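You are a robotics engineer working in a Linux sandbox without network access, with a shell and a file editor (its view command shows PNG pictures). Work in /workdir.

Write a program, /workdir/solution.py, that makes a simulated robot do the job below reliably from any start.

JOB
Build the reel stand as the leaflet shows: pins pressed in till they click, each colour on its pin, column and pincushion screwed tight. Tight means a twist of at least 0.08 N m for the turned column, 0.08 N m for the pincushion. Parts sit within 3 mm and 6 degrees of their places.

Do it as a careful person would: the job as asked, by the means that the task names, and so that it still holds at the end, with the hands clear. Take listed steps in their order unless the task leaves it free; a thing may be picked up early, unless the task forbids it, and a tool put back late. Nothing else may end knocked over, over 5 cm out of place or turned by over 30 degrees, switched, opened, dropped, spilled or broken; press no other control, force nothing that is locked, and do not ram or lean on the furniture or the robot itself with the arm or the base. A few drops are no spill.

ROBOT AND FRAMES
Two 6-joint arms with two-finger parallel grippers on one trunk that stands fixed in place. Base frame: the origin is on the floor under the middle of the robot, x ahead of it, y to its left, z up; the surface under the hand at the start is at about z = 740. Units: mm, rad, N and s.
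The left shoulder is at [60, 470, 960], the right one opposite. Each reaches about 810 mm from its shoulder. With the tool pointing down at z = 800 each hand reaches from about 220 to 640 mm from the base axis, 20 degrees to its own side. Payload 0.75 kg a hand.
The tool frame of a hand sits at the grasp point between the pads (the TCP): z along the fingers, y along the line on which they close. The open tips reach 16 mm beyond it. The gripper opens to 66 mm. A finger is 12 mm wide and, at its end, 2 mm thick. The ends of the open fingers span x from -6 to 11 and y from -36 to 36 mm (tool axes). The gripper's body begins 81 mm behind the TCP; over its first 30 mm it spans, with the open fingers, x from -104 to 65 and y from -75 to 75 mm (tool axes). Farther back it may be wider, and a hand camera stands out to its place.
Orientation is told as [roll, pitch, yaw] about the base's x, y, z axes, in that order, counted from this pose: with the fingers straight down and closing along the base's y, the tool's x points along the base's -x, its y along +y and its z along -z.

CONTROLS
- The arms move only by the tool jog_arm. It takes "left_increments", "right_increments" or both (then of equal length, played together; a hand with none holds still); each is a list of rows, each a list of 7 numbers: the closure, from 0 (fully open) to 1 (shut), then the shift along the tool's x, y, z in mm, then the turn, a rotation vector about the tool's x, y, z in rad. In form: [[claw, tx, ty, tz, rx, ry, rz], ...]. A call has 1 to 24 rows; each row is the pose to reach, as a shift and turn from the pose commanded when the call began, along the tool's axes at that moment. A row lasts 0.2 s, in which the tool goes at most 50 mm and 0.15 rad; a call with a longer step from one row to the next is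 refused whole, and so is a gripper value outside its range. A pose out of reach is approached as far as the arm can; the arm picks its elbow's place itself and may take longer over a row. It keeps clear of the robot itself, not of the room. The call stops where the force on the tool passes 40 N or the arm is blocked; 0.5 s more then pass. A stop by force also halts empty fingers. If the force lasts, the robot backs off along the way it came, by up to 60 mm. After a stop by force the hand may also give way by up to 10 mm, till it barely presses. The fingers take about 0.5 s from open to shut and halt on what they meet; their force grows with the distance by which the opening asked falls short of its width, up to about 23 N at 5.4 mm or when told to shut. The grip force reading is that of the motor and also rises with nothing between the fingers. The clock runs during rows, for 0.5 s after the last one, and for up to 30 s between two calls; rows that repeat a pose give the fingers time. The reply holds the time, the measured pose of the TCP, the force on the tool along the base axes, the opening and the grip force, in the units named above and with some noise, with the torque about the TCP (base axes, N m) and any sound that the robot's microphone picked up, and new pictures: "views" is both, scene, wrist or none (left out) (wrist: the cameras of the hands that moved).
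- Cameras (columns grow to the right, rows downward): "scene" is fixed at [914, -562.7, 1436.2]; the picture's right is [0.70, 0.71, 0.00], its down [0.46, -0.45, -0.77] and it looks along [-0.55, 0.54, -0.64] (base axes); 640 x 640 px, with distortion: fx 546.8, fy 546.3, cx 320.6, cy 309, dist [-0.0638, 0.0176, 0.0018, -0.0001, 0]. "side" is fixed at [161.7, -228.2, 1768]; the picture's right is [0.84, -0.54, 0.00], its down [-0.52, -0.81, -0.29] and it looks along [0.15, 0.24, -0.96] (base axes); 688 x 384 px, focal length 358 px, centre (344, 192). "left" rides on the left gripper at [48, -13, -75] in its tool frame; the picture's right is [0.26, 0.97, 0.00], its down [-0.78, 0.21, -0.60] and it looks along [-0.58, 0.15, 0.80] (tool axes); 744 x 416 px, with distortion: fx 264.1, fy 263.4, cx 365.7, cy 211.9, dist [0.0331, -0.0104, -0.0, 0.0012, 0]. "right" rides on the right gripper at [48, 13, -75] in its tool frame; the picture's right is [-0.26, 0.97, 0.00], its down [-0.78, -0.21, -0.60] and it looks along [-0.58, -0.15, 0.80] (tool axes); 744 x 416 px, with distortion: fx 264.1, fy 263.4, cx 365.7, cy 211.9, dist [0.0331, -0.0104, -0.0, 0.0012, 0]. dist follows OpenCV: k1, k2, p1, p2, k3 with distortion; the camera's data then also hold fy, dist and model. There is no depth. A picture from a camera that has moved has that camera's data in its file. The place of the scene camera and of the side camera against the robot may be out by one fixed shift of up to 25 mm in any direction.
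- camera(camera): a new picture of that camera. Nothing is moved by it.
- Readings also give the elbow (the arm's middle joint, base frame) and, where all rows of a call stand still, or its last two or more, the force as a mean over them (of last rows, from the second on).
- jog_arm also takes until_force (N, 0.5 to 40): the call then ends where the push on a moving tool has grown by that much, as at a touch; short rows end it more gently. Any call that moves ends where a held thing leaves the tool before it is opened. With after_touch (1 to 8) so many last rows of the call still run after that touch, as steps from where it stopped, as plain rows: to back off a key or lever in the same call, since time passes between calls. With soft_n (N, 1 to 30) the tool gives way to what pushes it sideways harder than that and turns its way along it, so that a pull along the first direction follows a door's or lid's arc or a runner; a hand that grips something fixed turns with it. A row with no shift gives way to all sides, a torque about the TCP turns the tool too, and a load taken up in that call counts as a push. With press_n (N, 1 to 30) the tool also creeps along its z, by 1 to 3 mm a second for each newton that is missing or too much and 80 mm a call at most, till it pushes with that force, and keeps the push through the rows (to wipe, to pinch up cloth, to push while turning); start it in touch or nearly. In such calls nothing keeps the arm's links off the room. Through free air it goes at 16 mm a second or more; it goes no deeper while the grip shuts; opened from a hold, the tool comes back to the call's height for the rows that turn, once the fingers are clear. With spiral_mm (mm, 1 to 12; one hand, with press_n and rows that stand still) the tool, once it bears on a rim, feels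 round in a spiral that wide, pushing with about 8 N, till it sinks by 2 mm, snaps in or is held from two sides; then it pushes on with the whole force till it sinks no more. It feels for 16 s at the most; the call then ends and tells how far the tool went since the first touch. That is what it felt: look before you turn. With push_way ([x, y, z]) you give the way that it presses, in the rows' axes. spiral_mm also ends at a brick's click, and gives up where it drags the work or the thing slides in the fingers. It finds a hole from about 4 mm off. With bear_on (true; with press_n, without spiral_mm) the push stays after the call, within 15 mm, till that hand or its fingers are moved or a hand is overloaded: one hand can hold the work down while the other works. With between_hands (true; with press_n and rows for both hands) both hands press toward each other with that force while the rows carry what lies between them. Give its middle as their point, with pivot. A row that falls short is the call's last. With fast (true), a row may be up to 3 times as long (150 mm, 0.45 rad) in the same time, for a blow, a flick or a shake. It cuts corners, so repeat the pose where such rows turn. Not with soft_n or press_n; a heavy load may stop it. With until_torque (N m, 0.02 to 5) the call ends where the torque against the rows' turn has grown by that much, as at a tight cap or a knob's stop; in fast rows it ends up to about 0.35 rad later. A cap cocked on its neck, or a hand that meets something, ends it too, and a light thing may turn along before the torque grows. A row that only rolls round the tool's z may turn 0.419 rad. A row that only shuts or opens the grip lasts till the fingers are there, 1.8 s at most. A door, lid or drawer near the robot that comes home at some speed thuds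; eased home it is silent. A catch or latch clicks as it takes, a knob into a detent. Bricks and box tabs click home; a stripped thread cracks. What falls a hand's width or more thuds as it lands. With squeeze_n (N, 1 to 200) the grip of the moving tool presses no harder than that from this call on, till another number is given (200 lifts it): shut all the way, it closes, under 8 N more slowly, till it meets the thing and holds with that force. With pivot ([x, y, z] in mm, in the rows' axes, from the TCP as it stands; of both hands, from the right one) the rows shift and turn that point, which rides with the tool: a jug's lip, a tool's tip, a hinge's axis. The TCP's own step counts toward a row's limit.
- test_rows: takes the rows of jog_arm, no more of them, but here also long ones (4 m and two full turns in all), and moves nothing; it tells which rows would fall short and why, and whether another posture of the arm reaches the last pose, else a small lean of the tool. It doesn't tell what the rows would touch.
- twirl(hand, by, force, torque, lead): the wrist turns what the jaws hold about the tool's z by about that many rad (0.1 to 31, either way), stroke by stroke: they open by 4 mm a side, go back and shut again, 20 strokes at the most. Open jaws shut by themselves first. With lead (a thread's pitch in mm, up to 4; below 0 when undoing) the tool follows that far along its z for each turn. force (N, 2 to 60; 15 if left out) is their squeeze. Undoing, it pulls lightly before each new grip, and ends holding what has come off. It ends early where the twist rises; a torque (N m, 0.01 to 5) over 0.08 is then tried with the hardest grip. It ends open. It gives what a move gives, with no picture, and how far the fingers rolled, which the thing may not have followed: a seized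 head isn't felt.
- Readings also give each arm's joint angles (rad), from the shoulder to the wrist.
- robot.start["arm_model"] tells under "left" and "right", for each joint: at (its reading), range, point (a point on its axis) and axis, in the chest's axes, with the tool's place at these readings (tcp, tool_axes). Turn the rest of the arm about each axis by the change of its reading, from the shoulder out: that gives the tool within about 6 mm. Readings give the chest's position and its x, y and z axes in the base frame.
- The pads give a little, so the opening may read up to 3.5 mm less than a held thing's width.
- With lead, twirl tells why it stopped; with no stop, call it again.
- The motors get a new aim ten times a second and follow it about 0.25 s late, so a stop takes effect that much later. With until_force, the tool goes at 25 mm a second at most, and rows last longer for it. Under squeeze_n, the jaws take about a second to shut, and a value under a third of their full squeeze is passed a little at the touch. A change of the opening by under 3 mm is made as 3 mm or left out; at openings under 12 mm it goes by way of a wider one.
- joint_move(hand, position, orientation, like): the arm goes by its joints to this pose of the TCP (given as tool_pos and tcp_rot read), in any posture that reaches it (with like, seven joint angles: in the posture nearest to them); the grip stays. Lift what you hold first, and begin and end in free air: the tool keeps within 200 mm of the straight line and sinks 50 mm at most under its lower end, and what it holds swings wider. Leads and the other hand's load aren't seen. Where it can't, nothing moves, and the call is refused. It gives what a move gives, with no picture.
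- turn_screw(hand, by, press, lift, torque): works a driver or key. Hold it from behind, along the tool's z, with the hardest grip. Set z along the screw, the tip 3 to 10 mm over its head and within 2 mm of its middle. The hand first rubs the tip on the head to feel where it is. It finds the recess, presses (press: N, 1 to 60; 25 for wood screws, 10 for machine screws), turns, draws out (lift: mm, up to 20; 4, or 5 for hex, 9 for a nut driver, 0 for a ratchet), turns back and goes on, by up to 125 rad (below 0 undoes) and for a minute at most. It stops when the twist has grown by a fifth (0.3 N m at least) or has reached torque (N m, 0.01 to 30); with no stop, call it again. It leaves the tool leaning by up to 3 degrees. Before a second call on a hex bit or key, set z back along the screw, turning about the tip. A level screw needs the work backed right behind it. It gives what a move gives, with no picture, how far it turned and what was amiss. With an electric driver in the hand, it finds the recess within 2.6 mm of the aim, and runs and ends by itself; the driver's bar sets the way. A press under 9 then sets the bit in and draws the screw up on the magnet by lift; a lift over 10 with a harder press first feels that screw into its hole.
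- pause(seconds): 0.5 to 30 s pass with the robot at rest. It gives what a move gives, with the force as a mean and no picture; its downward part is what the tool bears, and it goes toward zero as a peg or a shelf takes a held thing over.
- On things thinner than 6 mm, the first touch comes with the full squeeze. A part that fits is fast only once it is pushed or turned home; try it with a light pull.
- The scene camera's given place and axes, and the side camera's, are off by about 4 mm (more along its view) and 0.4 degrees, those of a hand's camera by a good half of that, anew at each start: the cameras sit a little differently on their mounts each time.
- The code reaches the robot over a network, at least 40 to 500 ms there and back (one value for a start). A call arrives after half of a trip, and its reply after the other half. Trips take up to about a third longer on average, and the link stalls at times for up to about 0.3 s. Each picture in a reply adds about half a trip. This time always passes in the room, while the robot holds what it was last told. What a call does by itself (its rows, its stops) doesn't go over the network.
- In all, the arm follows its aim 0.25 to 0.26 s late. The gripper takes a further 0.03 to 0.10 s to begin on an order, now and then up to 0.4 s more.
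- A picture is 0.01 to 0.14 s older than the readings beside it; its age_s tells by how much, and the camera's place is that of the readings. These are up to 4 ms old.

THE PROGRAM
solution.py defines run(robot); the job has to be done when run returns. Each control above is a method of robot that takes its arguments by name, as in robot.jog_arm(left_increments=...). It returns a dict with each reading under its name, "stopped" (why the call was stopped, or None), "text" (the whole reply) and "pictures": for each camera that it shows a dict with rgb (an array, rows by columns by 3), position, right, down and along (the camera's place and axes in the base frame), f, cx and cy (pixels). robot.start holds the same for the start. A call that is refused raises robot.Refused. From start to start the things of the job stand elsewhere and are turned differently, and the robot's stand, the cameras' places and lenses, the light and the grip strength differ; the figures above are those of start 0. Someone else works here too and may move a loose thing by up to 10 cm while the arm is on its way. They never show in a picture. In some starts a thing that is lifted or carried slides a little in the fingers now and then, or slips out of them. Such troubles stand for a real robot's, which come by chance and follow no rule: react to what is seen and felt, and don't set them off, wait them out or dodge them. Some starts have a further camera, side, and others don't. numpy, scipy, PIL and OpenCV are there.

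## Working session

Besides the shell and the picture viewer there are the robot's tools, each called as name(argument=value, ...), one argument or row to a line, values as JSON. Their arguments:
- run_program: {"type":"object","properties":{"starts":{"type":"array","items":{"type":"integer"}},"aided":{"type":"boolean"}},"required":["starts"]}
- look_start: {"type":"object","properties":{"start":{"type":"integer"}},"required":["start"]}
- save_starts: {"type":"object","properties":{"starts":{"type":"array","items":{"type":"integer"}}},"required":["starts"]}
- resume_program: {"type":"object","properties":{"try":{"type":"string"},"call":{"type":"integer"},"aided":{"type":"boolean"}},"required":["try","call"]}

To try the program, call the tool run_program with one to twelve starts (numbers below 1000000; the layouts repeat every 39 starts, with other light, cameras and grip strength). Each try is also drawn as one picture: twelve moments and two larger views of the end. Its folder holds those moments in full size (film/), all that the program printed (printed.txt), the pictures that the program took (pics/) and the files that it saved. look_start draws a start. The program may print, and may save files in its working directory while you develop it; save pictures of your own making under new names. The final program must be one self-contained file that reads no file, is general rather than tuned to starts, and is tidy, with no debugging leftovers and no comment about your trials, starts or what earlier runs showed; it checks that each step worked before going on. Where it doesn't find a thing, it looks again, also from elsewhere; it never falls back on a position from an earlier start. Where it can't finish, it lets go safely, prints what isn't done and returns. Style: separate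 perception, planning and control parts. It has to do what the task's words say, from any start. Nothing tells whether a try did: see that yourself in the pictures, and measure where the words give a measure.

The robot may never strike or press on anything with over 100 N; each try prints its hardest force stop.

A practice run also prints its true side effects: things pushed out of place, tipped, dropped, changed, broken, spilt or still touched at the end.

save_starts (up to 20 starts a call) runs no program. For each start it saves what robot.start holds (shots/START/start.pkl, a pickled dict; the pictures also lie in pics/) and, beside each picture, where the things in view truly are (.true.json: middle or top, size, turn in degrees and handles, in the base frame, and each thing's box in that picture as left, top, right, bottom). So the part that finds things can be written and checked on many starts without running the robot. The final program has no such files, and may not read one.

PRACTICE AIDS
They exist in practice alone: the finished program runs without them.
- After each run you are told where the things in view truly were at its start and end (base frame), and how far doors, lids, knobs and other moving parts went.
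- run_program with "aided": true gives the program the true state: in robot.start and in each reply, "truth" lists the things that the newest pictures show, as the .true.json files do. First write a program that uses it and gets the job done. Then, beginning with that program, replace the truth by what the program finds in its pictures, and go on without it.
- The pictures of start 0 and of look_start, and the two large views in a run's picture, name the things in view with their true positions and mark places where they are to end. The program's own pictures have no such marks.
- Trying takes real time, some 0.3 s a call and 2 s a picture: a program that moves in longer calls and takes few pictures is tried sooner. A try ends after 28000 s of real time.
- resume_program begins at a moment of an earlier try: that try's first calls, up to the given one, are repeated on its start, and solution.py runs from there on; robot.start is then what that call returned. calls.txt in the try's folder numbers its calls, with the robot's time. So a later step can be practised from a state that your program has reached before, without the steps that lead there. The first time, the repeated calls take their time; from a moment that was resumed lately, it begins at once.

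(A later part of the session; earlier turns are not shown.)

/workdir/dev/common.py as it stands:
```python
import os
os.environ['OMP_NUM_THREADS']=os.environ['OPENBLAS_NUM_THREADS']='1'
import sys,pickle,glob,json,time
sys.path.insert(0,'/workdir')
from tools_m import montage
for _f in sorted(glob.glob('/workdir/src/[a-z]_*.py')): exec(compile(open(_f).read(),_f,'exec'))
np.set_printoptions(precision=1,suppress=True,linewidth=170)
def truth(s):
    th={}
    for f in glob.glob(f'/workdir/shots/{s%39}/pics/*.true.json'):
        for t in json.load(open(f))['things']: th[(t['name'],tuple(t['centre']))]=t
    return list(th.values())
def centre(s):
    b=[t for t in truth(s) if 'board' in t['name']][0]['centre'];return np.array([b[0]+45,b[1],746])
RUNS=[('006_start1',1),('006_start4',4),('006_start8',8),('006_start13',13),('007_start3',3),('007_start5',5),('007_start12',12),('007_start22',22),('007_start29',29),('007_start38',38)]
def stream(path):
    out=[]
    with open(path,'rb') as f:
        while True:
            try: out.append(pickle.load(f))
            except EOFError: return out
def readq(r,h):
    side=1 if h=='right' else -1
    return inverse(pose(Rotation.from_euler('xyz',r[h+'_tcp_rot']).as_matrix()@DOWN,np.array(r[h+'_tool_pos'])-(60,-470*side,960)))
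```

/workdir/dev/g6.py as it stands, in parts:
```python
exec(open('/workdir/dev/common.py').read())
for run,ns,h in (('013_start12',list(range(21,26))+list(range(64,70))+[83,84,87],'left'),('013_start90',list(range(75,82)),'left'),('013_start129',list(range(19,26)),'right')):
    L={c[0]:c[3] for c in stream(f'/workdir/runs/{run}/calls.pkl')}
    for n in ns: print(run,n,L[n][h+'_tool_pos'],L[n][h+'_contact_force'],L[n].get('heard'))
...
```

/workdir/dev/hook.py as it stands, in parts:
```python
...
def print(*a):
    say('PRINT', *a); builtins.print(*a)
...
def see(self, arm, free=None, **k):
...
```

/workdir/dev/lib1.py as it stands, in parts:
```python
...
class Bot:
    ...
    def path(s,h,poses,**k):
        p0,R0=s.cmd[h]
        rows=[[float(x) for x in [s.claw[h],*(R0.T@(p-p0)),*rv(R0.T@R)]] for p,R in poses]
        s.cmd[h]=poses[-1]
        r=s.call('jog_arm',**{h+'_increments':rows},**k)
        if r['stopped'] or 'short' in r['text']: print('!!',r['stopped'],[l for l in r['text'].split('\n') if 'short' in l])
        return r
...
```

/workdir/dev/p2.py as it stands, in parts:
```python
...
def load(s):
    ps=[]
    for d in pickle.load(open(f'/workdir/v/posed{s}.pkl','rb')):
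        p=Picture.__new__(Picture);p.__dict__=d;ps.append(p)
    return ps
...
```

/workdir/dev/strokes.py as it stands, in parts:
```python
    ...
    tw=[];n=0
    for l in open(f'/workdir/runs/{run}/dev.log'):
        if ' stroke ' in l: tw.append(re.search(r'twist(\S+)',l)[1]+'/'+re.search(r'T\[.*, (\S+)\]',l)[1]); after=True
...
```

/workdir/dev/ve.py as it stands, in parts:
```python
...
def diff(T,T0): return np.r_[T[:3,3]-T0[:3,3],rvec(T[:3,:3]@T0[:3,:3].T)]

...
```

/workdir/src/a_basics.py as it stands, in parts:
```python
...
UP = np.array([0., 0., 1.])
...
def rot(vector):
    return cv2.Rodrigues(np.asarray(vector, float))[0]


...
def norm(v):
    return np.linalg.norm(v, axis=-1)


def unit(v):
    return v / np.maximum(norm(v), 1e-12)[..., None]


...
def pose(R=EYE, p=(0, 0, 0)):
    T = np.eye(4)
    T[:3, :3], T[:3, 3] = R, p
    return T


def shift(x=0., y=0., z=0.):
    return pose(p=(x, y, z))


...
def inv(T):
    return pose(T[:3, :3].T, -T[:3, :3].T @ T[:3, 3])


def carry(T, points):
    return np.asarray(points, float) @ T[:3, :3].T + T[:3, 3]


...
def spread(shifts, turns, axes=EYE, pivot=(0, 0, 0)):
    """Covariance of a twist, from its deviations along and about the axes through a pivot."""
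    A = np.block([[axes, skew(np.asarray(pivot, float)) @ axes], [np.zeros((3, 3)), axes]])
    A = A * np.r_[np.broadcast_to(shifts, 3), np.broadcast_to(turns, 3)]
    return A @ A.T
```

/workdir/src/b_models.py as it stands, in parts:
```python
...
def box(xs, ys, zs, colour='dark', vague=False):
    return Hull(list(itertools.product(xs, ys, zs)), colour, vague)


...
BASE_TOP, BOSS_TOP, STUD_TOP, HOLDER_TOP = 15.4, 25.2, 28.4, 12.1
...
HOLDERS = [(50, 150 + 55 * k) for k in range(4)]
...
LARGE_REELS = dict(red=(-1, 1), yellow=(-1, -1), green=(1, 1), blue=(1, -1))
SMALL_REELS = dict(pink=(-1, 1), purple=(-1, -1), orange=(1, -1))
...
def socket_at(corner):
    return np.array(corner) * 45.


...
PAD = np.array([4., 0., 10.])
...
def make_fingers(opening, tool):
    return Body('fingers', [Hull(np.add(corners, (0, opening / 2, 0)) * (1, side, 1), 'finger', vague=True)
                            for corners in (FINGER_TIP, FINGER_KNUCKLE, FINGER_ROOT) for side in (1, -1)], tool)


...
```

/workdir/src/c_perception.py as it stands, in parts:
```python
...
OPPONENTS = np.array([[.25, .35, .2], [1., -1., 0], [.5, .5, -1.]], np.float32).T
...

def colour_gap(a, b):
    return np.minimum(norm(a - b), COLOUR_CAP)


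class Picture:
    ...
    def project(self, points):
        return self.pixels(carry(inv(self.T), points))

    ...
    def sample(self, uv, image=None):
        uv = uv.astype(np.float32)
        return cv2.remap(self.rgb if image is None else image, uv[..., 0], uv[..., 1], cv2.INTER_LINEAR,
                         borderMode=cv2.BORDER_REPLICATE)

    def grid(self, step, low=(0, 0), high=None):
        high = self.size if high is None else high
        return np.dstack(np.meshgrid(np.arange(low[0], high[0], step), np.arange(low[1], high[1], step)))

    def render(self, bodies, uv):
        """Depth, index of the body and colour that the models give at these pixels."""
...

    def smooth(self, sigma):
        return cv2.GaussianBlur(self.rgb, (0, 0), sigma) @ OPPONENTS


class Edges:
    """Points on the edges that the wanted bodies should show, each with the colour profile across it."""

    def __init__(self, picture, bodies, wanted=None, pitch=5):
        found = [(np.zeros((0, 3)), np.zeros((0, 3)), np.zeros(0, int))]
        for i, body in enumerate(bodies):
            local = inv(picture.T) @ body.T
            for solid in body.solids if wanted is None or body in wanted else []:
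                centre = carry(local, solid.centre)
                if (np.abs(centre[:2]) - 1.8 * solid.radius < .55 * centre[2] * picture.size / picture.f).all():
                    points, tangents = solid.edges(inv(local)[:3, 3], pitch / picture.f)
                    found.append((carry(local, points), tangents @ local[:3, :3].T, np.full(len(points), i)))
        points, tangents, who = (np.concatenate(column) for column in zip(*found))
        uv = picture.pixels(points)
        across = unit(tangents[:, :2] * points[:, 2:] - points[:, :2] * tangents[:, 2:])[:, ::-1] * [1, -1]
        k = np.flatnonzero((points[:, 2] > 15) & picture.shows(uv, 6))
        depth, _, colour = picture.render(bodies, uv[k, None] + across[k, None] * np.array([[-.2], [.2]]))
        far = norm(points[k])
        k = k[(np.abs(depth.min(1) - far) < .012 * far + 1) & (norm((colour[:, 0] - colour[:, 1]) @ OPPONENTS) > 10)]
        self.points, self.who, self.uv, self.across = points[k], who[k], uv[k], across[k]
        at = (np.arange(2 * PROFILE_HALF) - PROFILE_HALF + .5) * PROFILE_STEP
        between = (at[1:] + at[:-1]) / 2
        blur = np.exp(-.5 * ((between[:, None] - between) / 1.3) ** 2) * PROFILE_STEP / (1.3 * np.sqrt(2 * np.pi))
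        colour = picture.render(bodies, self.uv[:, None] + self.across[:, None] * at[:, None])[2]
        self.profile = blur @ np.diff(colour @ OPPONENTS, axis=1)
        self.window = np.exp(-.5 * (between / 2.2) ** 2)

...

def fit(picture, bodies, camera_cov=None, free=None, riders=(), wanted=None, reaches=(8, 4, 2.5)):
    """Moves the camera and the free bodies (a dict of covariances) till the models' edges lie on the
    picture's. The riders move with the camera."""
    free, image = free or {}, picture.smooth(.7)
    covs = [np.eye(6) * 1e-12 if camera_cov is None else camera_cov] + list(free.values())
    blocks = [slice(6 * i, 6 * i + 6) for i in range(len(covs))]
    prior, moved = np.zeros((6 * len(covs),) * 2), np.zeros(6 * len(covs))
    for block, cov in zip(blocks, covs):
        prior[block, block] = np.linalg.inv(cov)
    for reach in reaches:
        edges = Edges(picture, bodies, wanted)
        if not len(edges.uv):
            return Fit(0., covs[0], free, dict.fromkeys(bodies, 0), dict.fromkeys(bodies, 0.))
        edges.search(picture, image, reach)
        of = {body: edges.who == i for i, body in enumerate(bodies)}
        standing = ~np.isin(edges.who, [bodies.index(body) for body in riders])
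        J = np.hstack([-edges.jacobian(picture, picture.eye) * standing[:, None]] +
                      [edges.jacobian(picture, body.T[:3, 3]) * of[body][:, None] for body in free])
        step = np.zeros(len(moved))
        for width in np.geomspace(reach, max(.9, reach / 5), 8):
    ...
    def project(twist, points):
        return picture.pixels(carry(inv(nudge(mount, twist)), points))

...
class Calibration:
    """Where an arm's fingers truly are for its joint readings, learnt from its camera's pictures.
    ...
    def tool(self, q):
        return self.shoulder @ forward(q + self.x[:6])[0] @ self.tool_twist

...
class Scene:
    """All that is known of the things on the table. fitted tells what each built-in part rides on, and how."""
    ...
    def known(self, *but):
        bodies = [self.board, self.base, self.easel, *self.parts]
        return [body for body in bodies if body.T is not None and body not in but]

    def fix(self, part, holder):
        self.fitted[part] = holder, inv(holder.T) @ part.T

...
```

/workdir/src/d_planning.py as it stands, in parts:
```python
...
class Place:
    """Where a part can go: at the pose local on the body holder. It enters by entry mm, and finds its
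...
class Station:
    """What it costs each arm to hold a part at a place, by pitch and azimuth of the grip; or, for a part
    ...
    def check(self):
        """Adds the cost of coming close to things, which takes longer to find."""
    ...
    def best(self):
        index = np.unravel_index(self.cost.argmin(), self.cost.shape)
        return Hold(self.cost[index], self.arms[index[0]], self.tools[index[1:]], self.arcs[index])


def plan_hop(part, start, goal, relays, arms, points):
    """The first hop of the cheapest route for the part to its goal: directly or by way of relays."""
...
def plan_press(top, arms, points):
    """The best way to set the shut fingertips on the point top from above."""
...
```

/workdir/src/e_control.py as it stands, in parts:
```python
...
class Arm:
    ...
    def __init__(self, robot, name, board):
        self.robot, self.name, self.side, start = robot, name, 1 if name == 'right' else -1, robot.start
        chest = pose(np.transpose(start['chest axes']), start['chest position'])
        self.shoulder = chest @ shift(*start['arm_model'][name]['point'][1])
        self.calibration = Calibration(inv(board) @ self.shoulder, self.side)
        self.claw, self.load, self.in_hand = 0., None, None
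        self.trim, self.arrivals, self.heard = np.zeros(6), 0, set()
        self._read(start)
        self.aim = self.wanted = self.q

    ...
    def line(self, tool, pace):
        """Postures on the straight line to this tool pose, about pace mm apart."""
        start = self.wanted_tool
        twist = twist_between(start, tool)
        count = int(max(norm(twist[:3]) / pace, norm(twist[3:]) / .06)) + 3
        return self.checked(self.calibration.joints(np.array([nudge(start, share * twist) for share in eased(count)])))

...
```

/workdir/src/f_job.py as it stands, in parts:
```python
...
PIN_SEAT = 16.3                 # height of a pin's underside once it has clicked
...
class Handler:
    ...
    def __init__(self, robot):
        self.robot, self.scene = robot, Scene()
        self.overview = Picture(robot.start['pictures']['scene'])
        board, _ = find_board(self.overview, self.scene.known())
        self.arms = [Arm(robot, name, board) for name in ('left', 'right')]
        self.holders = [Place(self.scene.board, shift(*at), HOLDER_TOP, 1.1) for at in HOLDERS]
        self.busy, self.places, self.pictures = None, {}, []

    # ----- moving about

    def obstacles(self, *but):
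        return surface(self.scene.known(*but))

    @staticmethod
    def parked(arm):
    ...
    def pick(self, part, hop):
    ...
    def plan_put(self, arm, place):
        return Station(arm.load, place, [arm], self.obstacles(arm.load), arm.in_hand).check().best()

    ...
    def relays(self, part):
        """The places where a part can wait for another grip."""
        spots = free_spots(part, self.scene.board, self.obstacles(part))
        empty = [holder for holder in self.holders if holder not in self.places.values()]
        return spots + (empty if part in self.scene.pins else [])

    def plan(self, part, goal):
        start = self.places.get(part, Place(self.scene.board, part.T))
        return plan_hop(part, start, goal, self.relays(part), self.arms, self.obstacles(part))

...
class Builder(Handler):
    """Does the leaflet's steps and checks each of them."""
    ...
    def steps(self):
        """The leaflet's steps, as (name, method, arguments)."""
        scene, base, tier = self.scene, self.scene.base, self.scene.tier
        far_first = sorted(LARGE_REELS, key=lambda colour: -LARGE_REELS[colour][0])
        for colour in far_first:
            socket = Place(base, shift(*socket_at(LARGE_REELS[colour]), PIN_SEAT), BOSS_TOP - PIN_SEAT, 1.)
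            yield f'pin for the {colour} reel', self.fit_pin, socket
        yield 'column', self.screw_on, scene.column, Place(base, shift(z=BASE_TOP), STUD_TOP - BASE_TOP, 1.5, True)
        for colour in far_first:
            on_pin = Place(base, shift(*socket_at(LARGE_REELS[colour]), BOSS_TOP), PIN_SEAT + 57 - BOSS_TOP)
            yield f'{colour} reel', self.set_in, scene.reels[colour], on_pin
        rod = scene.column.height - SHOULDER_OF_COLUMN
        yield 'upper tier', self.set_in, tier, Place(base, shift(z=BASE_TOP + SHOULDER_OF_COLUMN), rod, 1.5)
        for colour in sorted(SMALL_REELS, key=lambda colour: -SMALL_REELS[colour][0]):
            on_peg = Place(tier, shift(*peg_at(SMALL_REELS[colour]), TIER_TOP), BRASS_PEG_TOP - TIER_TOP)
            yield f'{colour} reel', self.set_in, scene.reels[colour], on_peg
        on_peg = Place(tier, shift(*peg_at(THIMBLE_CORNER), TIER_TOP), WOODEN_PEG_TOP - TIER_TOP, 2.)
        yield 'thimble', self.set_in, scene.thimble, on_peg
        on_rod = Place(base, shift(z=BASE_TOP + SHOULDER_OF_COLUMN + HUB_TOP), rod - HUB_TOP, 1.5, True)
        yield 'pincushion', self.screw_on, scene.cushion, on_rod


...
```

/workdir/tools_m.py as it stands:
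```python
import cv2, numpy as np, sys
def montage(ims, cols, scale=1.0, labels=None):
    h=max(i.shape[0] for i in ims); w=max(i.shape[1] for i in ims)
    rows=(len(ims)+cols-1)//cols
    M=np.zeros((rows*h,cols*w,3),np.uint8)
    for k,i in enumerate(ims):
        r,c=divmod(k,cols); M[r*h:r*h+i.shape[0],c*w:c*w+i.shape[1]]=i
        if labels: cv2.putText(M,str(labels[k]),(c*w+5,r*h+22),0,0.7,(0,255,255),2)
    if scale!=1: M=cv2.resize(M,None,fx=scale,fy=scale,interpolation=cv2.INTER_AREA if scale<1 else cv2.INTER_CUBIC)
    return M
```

View /workdir/runs/015_start0/film.png

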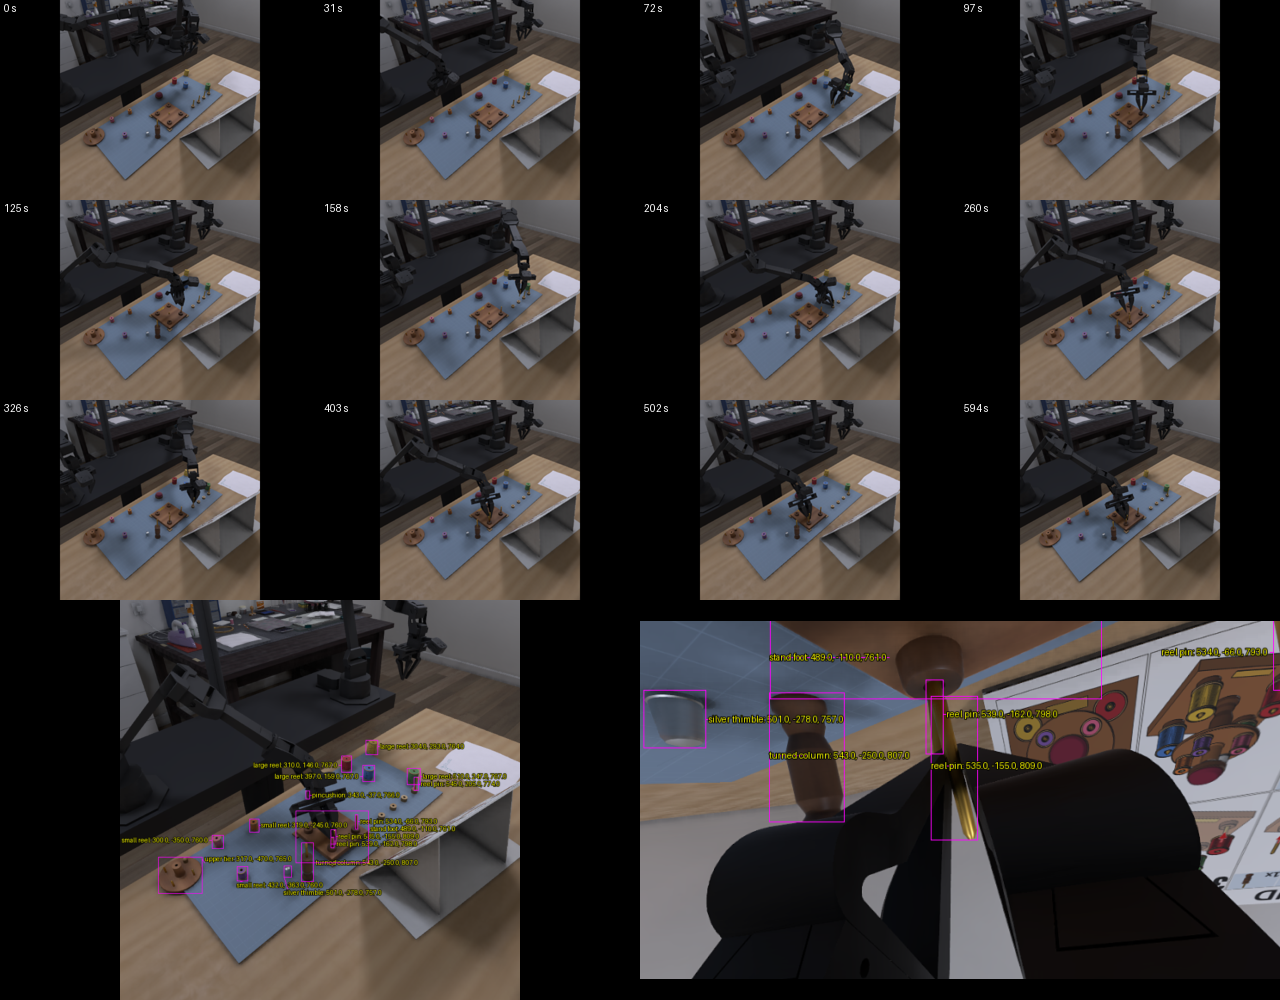

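```bash
cd /workdir; cat > dev/replay.py <<'P'
exec(open('/workdir/dev/common.py').read())
class Mock(Arm):
    def __init__(s): pass
CALLS={}
def calls_of(run):
    if run not in CALLS: CALLS[run]={c[0]:c[3] for c in stream(f'/workdir/runs/{run}/calls.pkl')}
    return CALLS[run]
PICS={}
def load_see(run,n,tag=''):
    calls=calls_of(run); run=f'/workdir/runs/{run}'
    d=pickle.load(open(f'{run}/see/{n:04d}{tag}.pkl','rb')); sc=Scene()
    by={x.name:x for x in [sc.base,sc.easel]+sc.parts}
    for k,(T,cov) in d['poses'].items(): by[k].T,by[k].cov=T,cov
    sc.fitted={by[k]:(by[h],l) for k,(h,l) in d.get('fitted',{}).items()}; sc.by=by
    a=Mock(); a.calibration=Calibration.__new__(Calibration); a.calibration.__dict__=d['cal']
    a.q,a.opening,a.name,a.in_hand,a.load=d['q'],d['opening'],d['name'],d['in_hand'],by.get(d['load'])
    if n in calls: a.q=readq(calls[n],a.name); a.truth=calls[n].get('truth')
    if run not in PICS: PICS[run]=[(f,json.load(open(f))['position']) for f in sorted(glob.glob(f'{run}/pics/*.json')) if not f.endswith('true.json')]
    fs=[f for f,p in PICS[run] if f.endswith(a.name+'.json') and np.allclose(p,d['shot']['position'],atol=.06)]
    f=fs[0].replace('.json','.png')
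    a.reply=dict(pictures={a.name:dict(d['shot'],rgb=cv2.imread(f)[...,::-1].copy())})
    return sc,a,{by[k]:c for k,c in d['free'].items()}
def sees(run): return sorted({int(os.path.basename(f)[:4]) for f in glob.glob(f'/workdir/runs/{run}/see/*.pkl')})
def overlay(picture,bodies,z=2,box=None,gain=1.3,dots=True,**k):
    im=cv2.resize(np.clip(picture.rgb*gain,0,255).astype(np.uint8)[...,::-1],None,fx=z,fy=z,interpolation=cv2.INTER_CUBIC)
    if dots:
        for u,v in Edges(picture,bodies,**k).uv: cv2.circle(im,(int((z*u+(z-1)/2)*16),int((z*v+(z-1)/2)*16)),14,(0,255,0),-1,cv2.LINE_AA,4)
    return im if box is None else im[max(box[1],0)*z:box[3]*z,max(box[0],0)*z:box[2]*z]
def rendered(picture,bodies,z,box,gain=1.3):
    uv=picture.grid(1/z,box[:2],box[2:]); return np.clip(picture.render(bodies,uv)[2][...,::-1]*gain,0,255).astype(np.uint8)
P
cat > dev/r2.py <<'P'
exec(open('/workdir/dev/replay.py').read())
ims=[];rs=[];ns=(16,18,19,20,44,46,47,48,65,67,68,69,87)
for n in ns:
    sc,a,free=load_see('015_start0',n)
    pic,r=sc.see(a,{})
    part=a.load or list(free)[0]
    c=pic.project(part.middle).astype(int); bx=(c[0]-24,c[1]-85,c[0]+24,c[1]+100)
    ims.append(overlay(pic,sc.known(),z=3,box=bx,dots=False,gain=1.5))
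    L=np.log(pic.rgb.clip(0)+10); pic.rgb=np.dstack([(L[...,1]-L[...,2]+.1)*220]*3)
    rs.append(overlay(pic,sc.known(),z=3,box=bx,dots=False,gain=1))
cv2.imwrite('v/a.png',montage(ims+rs,len(ns),1,list(ns)*2))
P
python dev/r2.py
```

```text
(no output)
```

View /workdir/v/a.png

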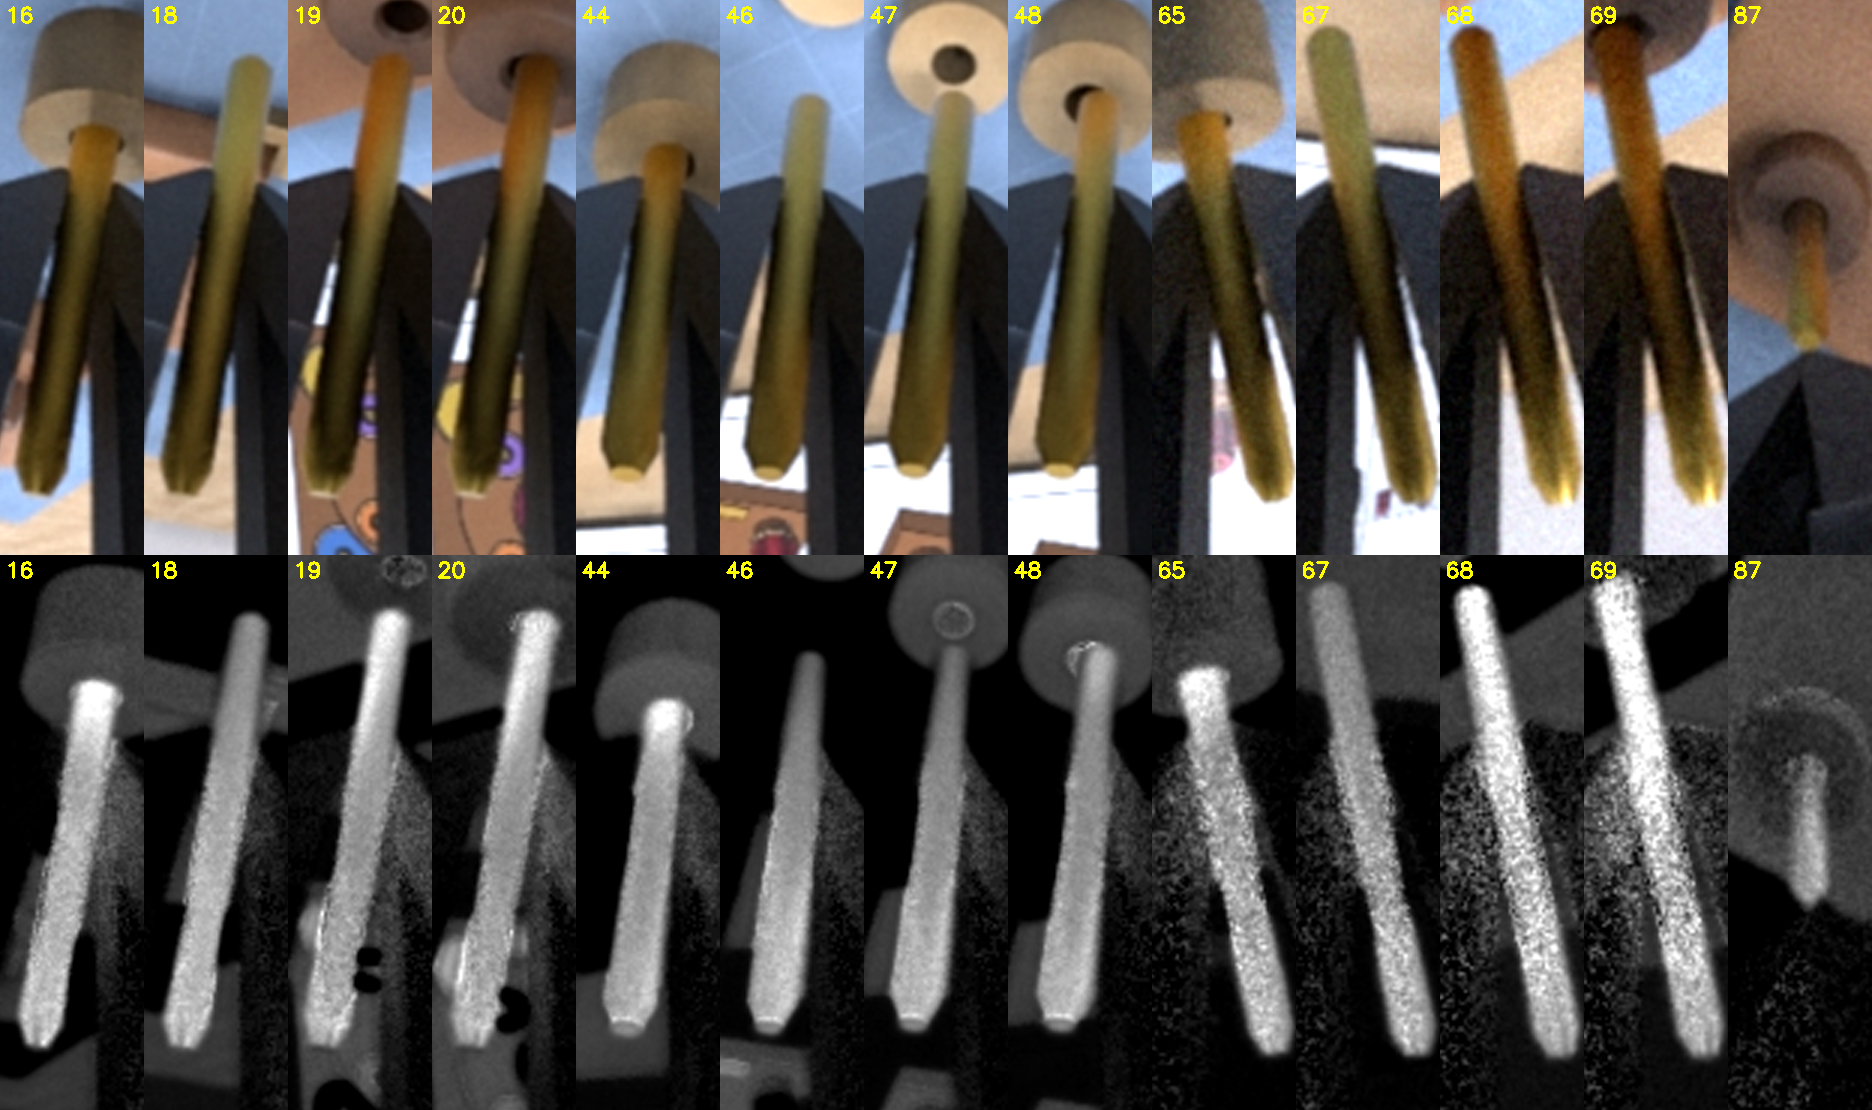

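```bash
cd /workdir; python - <<'P'
p='src/c_perception.py'; s=open(p).read()
s=s.replace('''def colour_gap(a, b):''','''def tones(rgb):
    return rgb @ OPPONENTS


def brassiness(rgb):
    """Polished brass mirrors all sorts of colours, but always with little blue."""
    logs = np.log(np.maximum(rgb, 0) + 10)
    return 100 * np.clip(logs[..., 1:2] - logs[..., 2:], .1, .7)


def colour_gap(a, b):''')
s=s.replace('''    def smooth(self, sigma):
        return cv2.GaussianBlur(self.rgb, (0, 0), sigma) @ OPPONENTS''','''    def smooth(self, sigma, look=tones):
        return look(cv2.GaussianBlur(self.rgb, (0, 0), sigma))''')
s=s.replace("""    return 100 * np.clip(logs[..., 1:2] - logs[..., 2:], .1, .7)""","""    return np.repeat(60 * np.clip(logs[..., 1:2] - logs[..., 2:], .1, .65), 3, axis=-1)""")
s=s.replace("def __init__(self, picture, bodies, wanted=None, pitch=5):","def __init__(self, picture, bodies, wanted=None, pitch=5, look=tones):")
s=s.replace("(norm((colour[:, 0] - colour[:, 1]) @ OPPONENTS) > 10)]","(norm(look(colour[:, 0]) - look(colour[:, 1])) > 10)]")
s=s.replace("np.diff(colour @ OPPONENTS, axis=1)","np.diff(look(colour), axis=1)")
s=s.replace("riders=(), wanted=None, reaches=(8, 4, 2.5)):","riders=(), wanted=None, reaches=(8, 4, 2.5), look=tones):")
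s=s.replace("free, image = free or {}, picture.smooth(.7)","free, image = free or {}, picture.smooth(.7, look)")
s=s.replace("edges = Edges(picture, bodies, wanted)\n","edges = Edges(picture, bodies, wanted, look=look)\n")
open(p,'w').write(s)
P
cat > dev/r3.py <<'P'
exec(open('/workdir/dev/replay.py').read())
np.set_printoptions(precision=2,suppress=True)
for run,top in (('015_start0',130),('013_start51',60),('013_start90',70)):
    prev=None
    for n in sees(run):
        if n>top: break
        sc,a,free=load_see(run,n)
        if not a.load: prev=None; continue
        pin=a.load
        if prev is not None: a.in_hand=prev
        pic,r=sc.see(a,{}); tool=pic.T@inv(a.calibration.mount)
        if prev is None and run[:3]=='015':
            h=min(HOLDERS,key=lambda h:norm(pin.T[:2,3]-h)); T=inv(tool)@shift(*h)
            print('   geometric',T[:3,3],carry(T,(0,0,57))); pin.T=shift(*h); 
            m=carry(T,UP*25); pin.T=tool@shift(y=-m[1])@T
        slip=spread((.2,.3,.2),(.015,.04,.015),tool[:3,:3],carry(tool,PAD)-pin.T[:3,3])+spread((0,0,.4),0,pin.T[:3,:3])
        t0=time.time(); r=fit(pic,sc.known()+[make_fingers(a.opening+1.2,tool)],free={pin:slip},wanted=[pin],look=brassiness); prev=inv(tool)@pin.T
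        print(run,n,f'q{r.qualities[pin]:.2f} n{r.counts[pin]:.0f}','bottom',prev[:3,3],'top',carry(prev,(0,0,57)),f'{time.time()-t0:.2f}')
P
python dev/r3.py
```

```text
   geometric [18.73  0.07 29.71] [-14.38   0.27 -16.69]
015_start0 16 q0.71 n24 bottom [18.76  0.03 30.08] top [-13.95   0.35 -16.6 ] 0.03
015_start0 18 q0.69 n48 bottom [17.3   1.06 30.58] top [-12.7    0.31 -17.88] 0.03
015_start0 19 q0.68 n47 bottom [17.98  0.56 30.64] top [-13.09  -0.09 -17.14] 0.02
015_start0 20 q0.68 n47 bottom [17.85  0.34 30.82] top [-12.87  -0.11 -17.19] 0.02
   geometric [13.2   0.71 33.01] [ -5.81   0.51 -20.72]
015_start0 44 q0.92 n26 bottom [13.69  0.93 32.81] top [ -6.41   0.31 -20.53] 0.02
015_start0 46 q0.72 n43 bottom [12.7   1.65 33.3 ] top [ -5.03  -0.15 -20.85] 0.02
015_start0 47 q0.80 n44 bottom [12.82  1.66 33.33] top [ -5.14  -0.04 -20.74] 0.02
015_start0 48 q0.80 n44 bottom [12.76  1.4  33.22] top [ -5.27   0.07 -20.84] 0.02
   geometric [21.57  0.29 27.87] [-18.36   0.02 -12.8 ]
015_start0 65 q0.64 n28 bottom [21.91  0.07 28.4 ] top [-17.81  -0.48 -12.48] 0.02
015_start0 67 q0.62 n50 bottom [20.72 -0.85 29.3 ] top [-16.66  -0.53 -13.74] 0.02
015_start0 68 q0.62 n53 bottom [20.42 -1.14 29.42] top [-16.48  -0.27 -14.01] 0.02
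015_start0 69 q0.62 n52 bottom [21.29 -0.83 28.83] top [-17.3   -0.42 -13.12] 0.03
015_start0 75 q0.58 n53 bottom [20.53 -1.15 29.35] top [-16.61  -0.23 -13.89] 0.02
015_start0 76 q0.63 n52 bottom [21.53 -0.63 28.54] top [-17.67  -0.44 -12.84] 0.02
   geometric [12.67  0.48 33.51] [ -6.57   0.15 -20.14]
015_start0 97 q1.00 n23 bottom [13.07  0.8  33.27] top [ -7.1    0.56 -20.04] 0.02
015_start0 99 q0.78 n41 bottom [12.09  1.48 33.6 ] top [ -5.9    0.12 -20.47] 0.02
015_start0 100 q0.80 n40 bottom [12.2   1.52 33.76] top [ -5.85   0.11 -20.29] 0.02
015_start0 101 q0.74 n39 bottom [12.2   1.29 33.59] top [ -6.05   0.21 -20.4 ] 0.02
015_start0 106 q0.80 n40 bottom [12.16  1.6  33.78] top [ -5.82   0.05 -20.29] 0.02
015_start0 107 q0.80 n40 bottom [12.64  1.49 33.86] top [ -6.19   0.18 -19.93] 0.02
   geometric [21.23 -0.45 26.88] [-18.75  -0.63 -13.75]
015_start0 124 q0.65 n31 bottom [21.54 -0.11 27.35] top [-18.23  -0.61 -13.47] 0.02
015_start0 126 q0.68 n53 bottom [20.39 -0.95 28.38] top [-16.86  -0.57 -14.76] 0.02
015_start0 127 q0.63 n54 bottom [20.72 -1.08 28.  ] top [-17.37  -0.38 -14.4 ] 0.02
015_start0 128 q0.63 n54 bottom [21.39 -0.93 27.33] top [-18.24  -0.49 -13.64] 0.02
013_start51 18 q0.69 n26 bottom [ 5.35  0.26 34.82] top [  0.71   0.29 -21.99] 0.02
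013_start51 19 q0.77 n26 bottom [ 5.33  0.27 34.77] top [  0.66   0.37 -22.04] 0.02
013_start51 20 q0.78 n27 bottom [ 5.47  0.4  34.86] top [  0.54   0.38 -21.93] 0.02
013_start51 26 q0.77 n30 bottom [ 7.32  1.12 34.27] top [ -2.12   0.11 -21.94] 0.02
013_start51 27 q0.89 n28 bottom [ 6.75  0.54 34.05] top [ -1.76   0.22 -22.31] 0.02
013_start51 28 q0.89 n27 bottom [ 6.54  0.12 33.97] top [ -1.67   0.23 -22.44] 0.02
013_start51 34 q0.83 n29 bottom [ 7.1  -0.32 34.25] top [ -2.17   0.42 -21.98] 0.02
013_start51 35 q0.87 n30 bottom [ 7.35 -0.27 34.44] top [ -2.32   0.44 -21.73] 0.02
013_start51 36 q0.87 n30 bottom [ 7.28 -0.11 34.32] top [ -2.36   0.43 -21.85] 0.02
013_start51 42 q0.83 n30 bottom [ 7.17 -0.03 34.19] top [ -2.4    0.35 -22.  ] 0.02
013_start90 18 q0.78 n27 bottom [ 6.1  -1.66 33.16] top [  1.94   0.14 -23.66] 0.02
013_start90 19 q0.75 n24 bottom [ 6.12 -1.75 33.04] top [  1.79   0.19 -23.76] 0.02
013_start90 20 q0.71 n24 bottom [ 6.24 -1.64 33.08] top [  1.67   0.21 -23.71] 0.02
013_start90 26 q0.78 n27 bottom [ 6.03 -2.01 33.08] top [  1.87   0.29 -23.73] 0.02
013_start90 27 q0.63 n27 bottom [ 6.13 -1.85 33.07] top [  1.75   0.39 -23.72] 0.02
013_start90 28 q0.68 n25 bottom [ 6.36 -1.74 33.21] top [  1.58   0.56 -23.55] 0.02
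013_start90 32 q0.75 n28 bottom [ 6.32 -1.82 33.25] top [  1.59   0.41 -23.51] 0.02
013_start90 33 q0.76 n25 bottom [ 6.3  -1.98 33.22] top [  1.54   0.36 -23.53] 0.02
013_start90 34 q0.64 n25 bottom [ 6.47 -1.92 33.33] top [  1.42   0.48 -23.39] 0.02
013_start90 40 q0.67 n27 bottom [ 6.43 -1.98 33.32] top [  1.4    0.47 -23.41] 0.02
013_start90 58 q0.65 n26 bottom [13.53  0.57 33.39] top [ -8.03   0.2  -19.38] 0.02
013_start90 59 q0.74 n27 bottom [13.51  0.68 33.38] top [ -8.04  -0.01 -19.38] 0.02
013_start90 60 q0.77 n26 bottom [13.18  0.61 33.34] top [ -7.81   0.17 -19.66] 0.02
013_start90 66 q0.69 n26 bottom [13.48  0.73 33.71] top [ -7.64   0.26 -19.23] 0.02
013_start90 67 q0.74 n27 bottom [14.3   0.6  33.72] top [ -8.25   0.36 -18.62] 0.02
013_start90 68 q0.70 n27 bottom [14.35  0.57 33.72] top [ -8.27   0.5  -18.6 ] 0.02
```

```bash
cd /workdir; cat > dev/r4.py <<'P'
exec(open('/workdir/dev/replay.py').read())
np.set_printoptions(precision=2,suppress=True)
def step_at(profile):
    """Where a colour profile is half way from its first quarter's colour to its last's, from its middle, in samples."""
    n=len(profile)//4; a,b=profile[:n].mean(0),profile[-n:].mean(0)
    share=np.clip((profile[n:-n]-a)@(b-a)/max((b-a)@(b-a),1e-6),0,1)
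    return len(share)/2-share.sum()
def ends(pic,pin):
    a,b=pic.project(carry(pin.T,[(0,0,0),(0,0,57)])); way=unit(b-a); across=way[::-1]*[1,-1]
    s=np.arange(-45,norm(b-a)+45,.25)
    rgb=np.mean([pic.sample((a+s[:,None]*way+k*across)[None])[0] for k in (-1.5,-.5,.5,1.5)],0)
    L=np.log(rgb.clip(0)+10); gain=np.clip(L[:,1]-L[:,2]-.36,-.2,.2); c=np.cumsum(gain)
    i1=(c-np.minimum.accumulate(c)).argmax(); i0=c[:i1].argmin()
    out=[]
    for i in (i0,i1):
        out.append(s[i]+.25*step_at(rgb[i-18:i+18]))
    ang=np.arange(24)*np.pi/12; pr=pin.solids[0].profile
    ring=np.array([(r*np.cos(t),r*np.sin(t),z) for r,z in pr for t in ang]); m=(pic.project(carry(pin.T,ring))-a)@way
    return np.array([s[i0],s[i1]])-(m.min(),m.max()),np.array(out)-(m.min(),m.max())
for run,top in (('015_start0',130),('013_start51',60),('013_start90',70)):
    prev=None
    for n in sees(run):
        if n>top: break
        sc,a,free=load_see(run,n)
        if not a.load: prev=None; continue
        pin=a.load
        pic,r=sc.see(a,{}); tool=pic.T@inv(a.calibration.mount)
        if prev is None:
            prev=a.in_hand; print()
            if run[:3]=='015':
                h=min(HOLDERS,key=lambda h:norm(pin.T[:2,3]-h)); T=inv(tool)@shift(*h); prev=shift(y=-carry(T,UP*25)[1])@T
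        pin.T=tool@prev
        print(run,n,*ends(pic,pin))
P
python dev/r4.py
```

```text
015_start0 16 [24.01 -1.42] [25.   -0.42]
015_start0 18 [ 3.26 -0.92] [ 2.12 -0.34]
015_start0 19 [ 0.76 -1.42] [ 1.29 -2.63]
015_start0 20 [ 1.01 -1.67] [ 0.54 -2.58]

015_start0 44 [17.12  0.7 ] [17.94  0.7 ]
015_start0 46 [10.87 -0.8 ] [10.17 -1.54]
015_start0 47 [ 4.62 -0.8 ] [ 2.57 -0.28]
015_start0 48 [ 0.87 -0.55] [ 0.41 -0.13]

015_start0 65 [29.04 -1.95] [29.49 -0.9 ]
015_start0 67 [ 1.54 -1.7 ] [ 0.92 -0.83]
015_start0 68 [ 2.29 -1.2 ] [ 1.11 -1.42]
015_start0 69 [-1.21 -1.45] [-2.43 -1.72]
015_start0 75 [ 2.29 -1.45] [ 1.03 -1.39]
015_start0 76 [-0.96 -1.2 ] [-2.62 -1.33]

015_start0 97 [17.28  0.92] [17.62  0.1 ]
015_start0 99 [ 9.78 -0.33] [9.21 0.13]
015_start0 100 [ 2.53 -0.33] [1.9  0.18]
015_start0 101 [ 1.53 -0.08] [1.55 0.49]
015_start0 106 [ 3.03 -0.33] [2.07 0.18]
015_start0 107 [-0.22 -0.33] [1.39 0.2 ]

015_start0 124 [29.78 -1.79] [30.5  -0.76]
015_start0 126 [ 1.28 -2.04] [ 0.87 -1.09]
015_start0 127 [-31.72  -1.29] [-31.89  -1.5 ]
015_start0 128 [-0.47 -1.29] [ 0.07 -1.57]

013_start51 18 [12.27 -0.04] [12.35  0.02]
013_start51 19 [ 6.52 -0.04] [ 6.77 -0.03]
013_start51 20 [ 7.52 -0.04] [7.24 0.12]
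013_start51 26 [7.52 6.71] [7.93 6.59]
013_start51 27 [-0.73  6.71] [-1.98  6.69]
013_start51 28 [-5.23  6.71] [-4.14  6.66]
013_start51 34 [1.27 7.71] [1.58 8.06]
013_start51 35 [-2.98  8.21] [-3.71  7.11]
013_start51 36 [-2.48  6.96] [-3.82  9.2 ]
013_start51 42 [-3.48  7.21] [-3.75  7.63]

013_start90 18 [14.54  1.29] [14.18  1.42]
013_start90 19 [9.29 1.54] [8.26 1.63]
013_start90 20 [-0.96  1.54] [-2.21  1.47]
013_start90 26 [12.04  1.29] [12.48  1.53]
013_start90 27 [11.54  1.54] [11.06  1.67]
013_start90 28 [0.04 1.79] [1.86 1.64]
013_start90 32 [12.79  1.54] [13.21  1.59]
013_start90 33 [10.29  1.54] [9.72 1.61]
013_start90 34 [2.04 1.54] [1.32 1.63]
013_start90 40 [-0.71  1.79] [-0.16  1.85]

013_start90 58 [-1.33 41.53] [ 0.41 41.99]
013_start90 59 [-0.58  2.03] [1.52 1.96]
013_start90 60 [-0.33 41.28] [ 1.15 41.91]
013_start90 66 [-1.83 30.53] [-1.49 29.35]
013_start90 67 [-4.08 35.53] [-2.37 34.33]
013_start90 68 [-3.58 31.78] [-2.27 30.28]
```

```bash
cd /workdir; python - <<'P'
import pickle,numpy as np
s=pickle.load(open('shots/0/start.pkl','rb')); print(s['arm_model']['right']['range'])
P
cat > dev/q3.py <<'P'
exec(open('/workdir/dev/common.py').read())
def mock(s):
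    b=Builder.__new__(Builder); b.scene=sc=Scene(); b.busy=None; b.places={}; b.pictures=[]; c=centre(s)
    b.lay_out()
    class A(Arm):
        def __init__(a,name):
            a.name,a.side=name,1 if name=='right' else -1; a.calibration=Calibration(shift(*(np.array([60,-470*a.side,960])-c)),a.side); a.load=None
    b.arms=[A('left'),A('right')]
    pools=dict(large=[sc.reels[k] for k in LARGE_REELS],small=[sc.reels[k] for k in SMALL_REELS],upper=[sc.tier],silver=[sc.thimble],turned=[sc.column],pincushion=[sc.cushion])
    for t in truth(s):
        k=t['name'].split()[0]
        if pools.get(k):
            p=pools[k].pop((s*7)%len(pools[k])); R=rot(UP*np.radians(t['yaw']))
            if t['tilt']>45: R=R@rot((np.radians(t['tilt']),0,0))
            p.T=pose(R,t['centre']-c)@shift(z=-p.height/2)
    sc.easel.T=shift(x=150)
    for pin,h in zip(sc.pins,b.holders): pin.T,b.places[pin]=h.T,h
    return b
def route(b,part,goal,out):
    for k in range(4):
        hop=b.plan(part,goal)
        if not np.isfinite(hop.cost): out.append('XXX'); break
        pitch=np.degrees(np.arcsin(-hop.pick[2,0])); a=hop.arm; a.load=part; a.in_hand=inv(hop.pick)@hop.seen_at
        h=b.plan_put(a,hop.place); a.load=None
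        out.append(f"{a.name[0]}{pitch:.0f}"+('' if np.isfinite(h.cost) else '!!')+(f'({hop.cost:.0f})' if k==0 and hop.cost>6.5 else ''))
        part.T=hop.place.T; b.places.pop(part,None)
        if hop.place.entry: b.places[part]=hop.place
        if hop.place is goal: break
    part.T=goal.T; b.places[part]=goal; b.scene.fix(part,goal.holder)
if __name__=='__main__':
  for s in map(int,sys.argv[1:]):
    b=mock(s); line=[]; t0=time.time()
    if any(p.T is None for p in b.scene.parts): print(s,'missing',[p.name for p in b.scene.parts if p.T is None]); continue
    for name,fn,*a in b.steps():
        out=[]
        if fn==b.fit_pin:
            goal=a[0]; pin=min([p for p in b.scene.pins if p not in b.scene.fitted],key=lambda p:b.plan(p,goal).cost); route(b,pin,goal,out)
            try: h=plan_press(carry(pin.T,UP*57),b.arms,b.obstacles(pin)); out.append(f'P{h.arm.name[0]}{np.degrees(np.arcsin(-h.tool[2,0])):.0f}')
            except Trouble: out.append('PXXX')
        else:
            route(b,a[0],a[1],out)
            if fn==b.screw_on:
                h=Station(a[0],Place(a[1].holder,a[1].local,screwed=True),b.arms,b.obstacles(a[0])).check().best(); out.append(f'S{h.arm.name[0]}{np.degrees(np.arcsin(-h.tool[2,0])):.0f}a{np.degrees(h.arc):.0f}'+('' if np.isfinite(h.cost) else 'XXX'))
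        line.append('>'.join(out))
    print(s,centre(s)[:2].astype(int),' '.join(line),f'{time.time()-t0:.0f}s',flush=True)
P
python - <<'P'
p='/workdir/src/f_job.py'; s=open(p).read()
s=s.replace("""        self.holders = [Place(self.scene.board, shift(*at), HOLDER_TOP, 1.1) for at in HOLDERS]
        self.busy, self.places, self.pictures = None, {}, []
""","""        self.busy, self.places, self.pictures = None, {}, []
        self.lay_out()

    def lay_out(self):
        self.holders = [Place(self.scene.board, shift(*at), HOLDER_TOP, 1.1) for at in HOLDERS]
        self.sockets = {colour: Place(self.scene.base, shift(*socket_at(corner), PIN_SEAT), BOSS_TOP - PIN_SEAT, 1.)
                        for colour, corner in LARGE_REELS.items()}
""")
s=s.replace("""        empty = [holder for holder in self.holders if holder not in self.places.values()]""","""        empty = [place for place in [*self.holders, *self.sockets.values()] if place not in self.places.values()]""")
s=s.replace("""        return plan_hop(part, start, goal, self.relays(part), self.arms, self.obstacles(part))""","""        relays = [place for place in self.relays(part) if place is not goal]
        return plan_hop(part, start, goal, relays, self.arms, self.obstacles(part))""")
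s=s.replace("""            socket = Place(base, shift(*socket_at(LARGE_REELS[colour]), PIN_SEAT), BOSS_TOP - PIN_SEAT, 1.)
            yield f'pin for the {colour} reel', self.fit_pin, socket""","""            yield f'pin for the {colour} reel', self.fit_pin, self.sockets[colour]""")
open(p,'w').write(s)
P
(python dev/q3.py 0 2 4 8 12 13 > v/q1.txt 2>&1 &  python dev/q3.py 20 21 23 26 3 17 > v/q2.txt 2>&1; wait); cat v/q1.txt v/q2.txt
```

```text
[[-3.05433, 3.05433], [-1.81514, 1.22173], [0.0, 0.0], [0.03491, 3.10669], [-3.05433, 3.05433], [-1.8326, 2.19911], [-3.05433, 3.05433]]
0 [493 -90] l35>Pr20 l20>r5>Pr5 l20>Pr5 l45>Pr-0 r-0>Sr-0a240 l35 l5>r10 l25 l-5>r10 r20 r10 r15 r5 r15 r15>Sr20a120 21s
2 [ 493 -190] r20>Pr5 r35>Pr-0 l45>Pr-0 r45>Pr-0 r5>Sr5a240 r20 r5 l5>r5 r25 r-0 r15 r5 r-0 r5 r5>Sr5a240 22s
4 [543 -90] l30>r30>Pr25 l30>r20>Pr15 l30>Pr10 XXX>Pr-0 r20>Sr25a105 l45 l5>r20 l30 r5 r20 r30 r20 r10 r25 r25>Sr30a105 16s
8 [493  10] l20>Pl15 l35>Pr20 l5>Pl5 l20>Pr5 r30>Sl25a90 l20 l-5>r25 l5 r10 r35 r30 r35 r-25 r30 l30>Sl35a90 17s
12 [443 -40] l20>Pl15 l35>Pr5 l5>Pl5 l20>Pr-0 r-0>Sr-0a240 l20 l-5>r10 l5 l25 r10 r10 r10 r-0 r20 r25>Sr20a120 22s
13 [ 493 -140] r30>Pr10 l30>r5>Pr-0 l30>Pr-0 l30(7)>r30>Pr-0 r5>Sr5a240 r25 r5 r35 r10 r5 r5 r5 r5 r20 r20>Sr-0a240 24s
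20 [ 443 -140] r20>Pr5 r35>Pr-0 l25>Pr-0 l20>r20>Pr-0 r5>Sr5a240 l40 r30 r15 r5 r5 r-0 r-5 r-0 r10 r5>Sr5a240 24s
21 [ 443 -190] r15>Pr-0 r25>Pr-0 r35>Pr-0 l30>r10>Pr-0 r5>Sr5a240 r5 r15 r10 r5 r5 r-10 r-5 r-0 r-10 r5>Sr5a240 26s
23 [493 -40] l25>Pl25 l10>r15>Pr10 l10>Pl10 l30>Pr-0 r20>Sr25a120 l30 r40 l15 l30 r25 r20 l25 r5 r25 r30>Sr30a120 18s
26 [543 -90] l30>r30>Pr25 l30>r20>Pr15 l30>Pr10 XXX>Pr-0 r20>Sr25a105 l45 r20 r30 l5>r5 r20 r-30 r20 r10 r25 r25>Sr30a105 17s
3 [493 -90] l35>Pr20 l20>r5>Pr5 l20>Pr5 l45>Pr-0 r-0>Sr-0a240 l35 r30 l25 l5>r10 r15 r-15 r10 r-25 r15 r15>Sr20a120 20s
17 [ 493 -190] r20>Pr5 r35>Pr-0 l45>Pr-0 r45>Pr-0 r5>Sr5a240 r35 r30 r5 r10 r5 r5 r5 r5 r15(9)>r55 r-0>Sr5a240 29s
```

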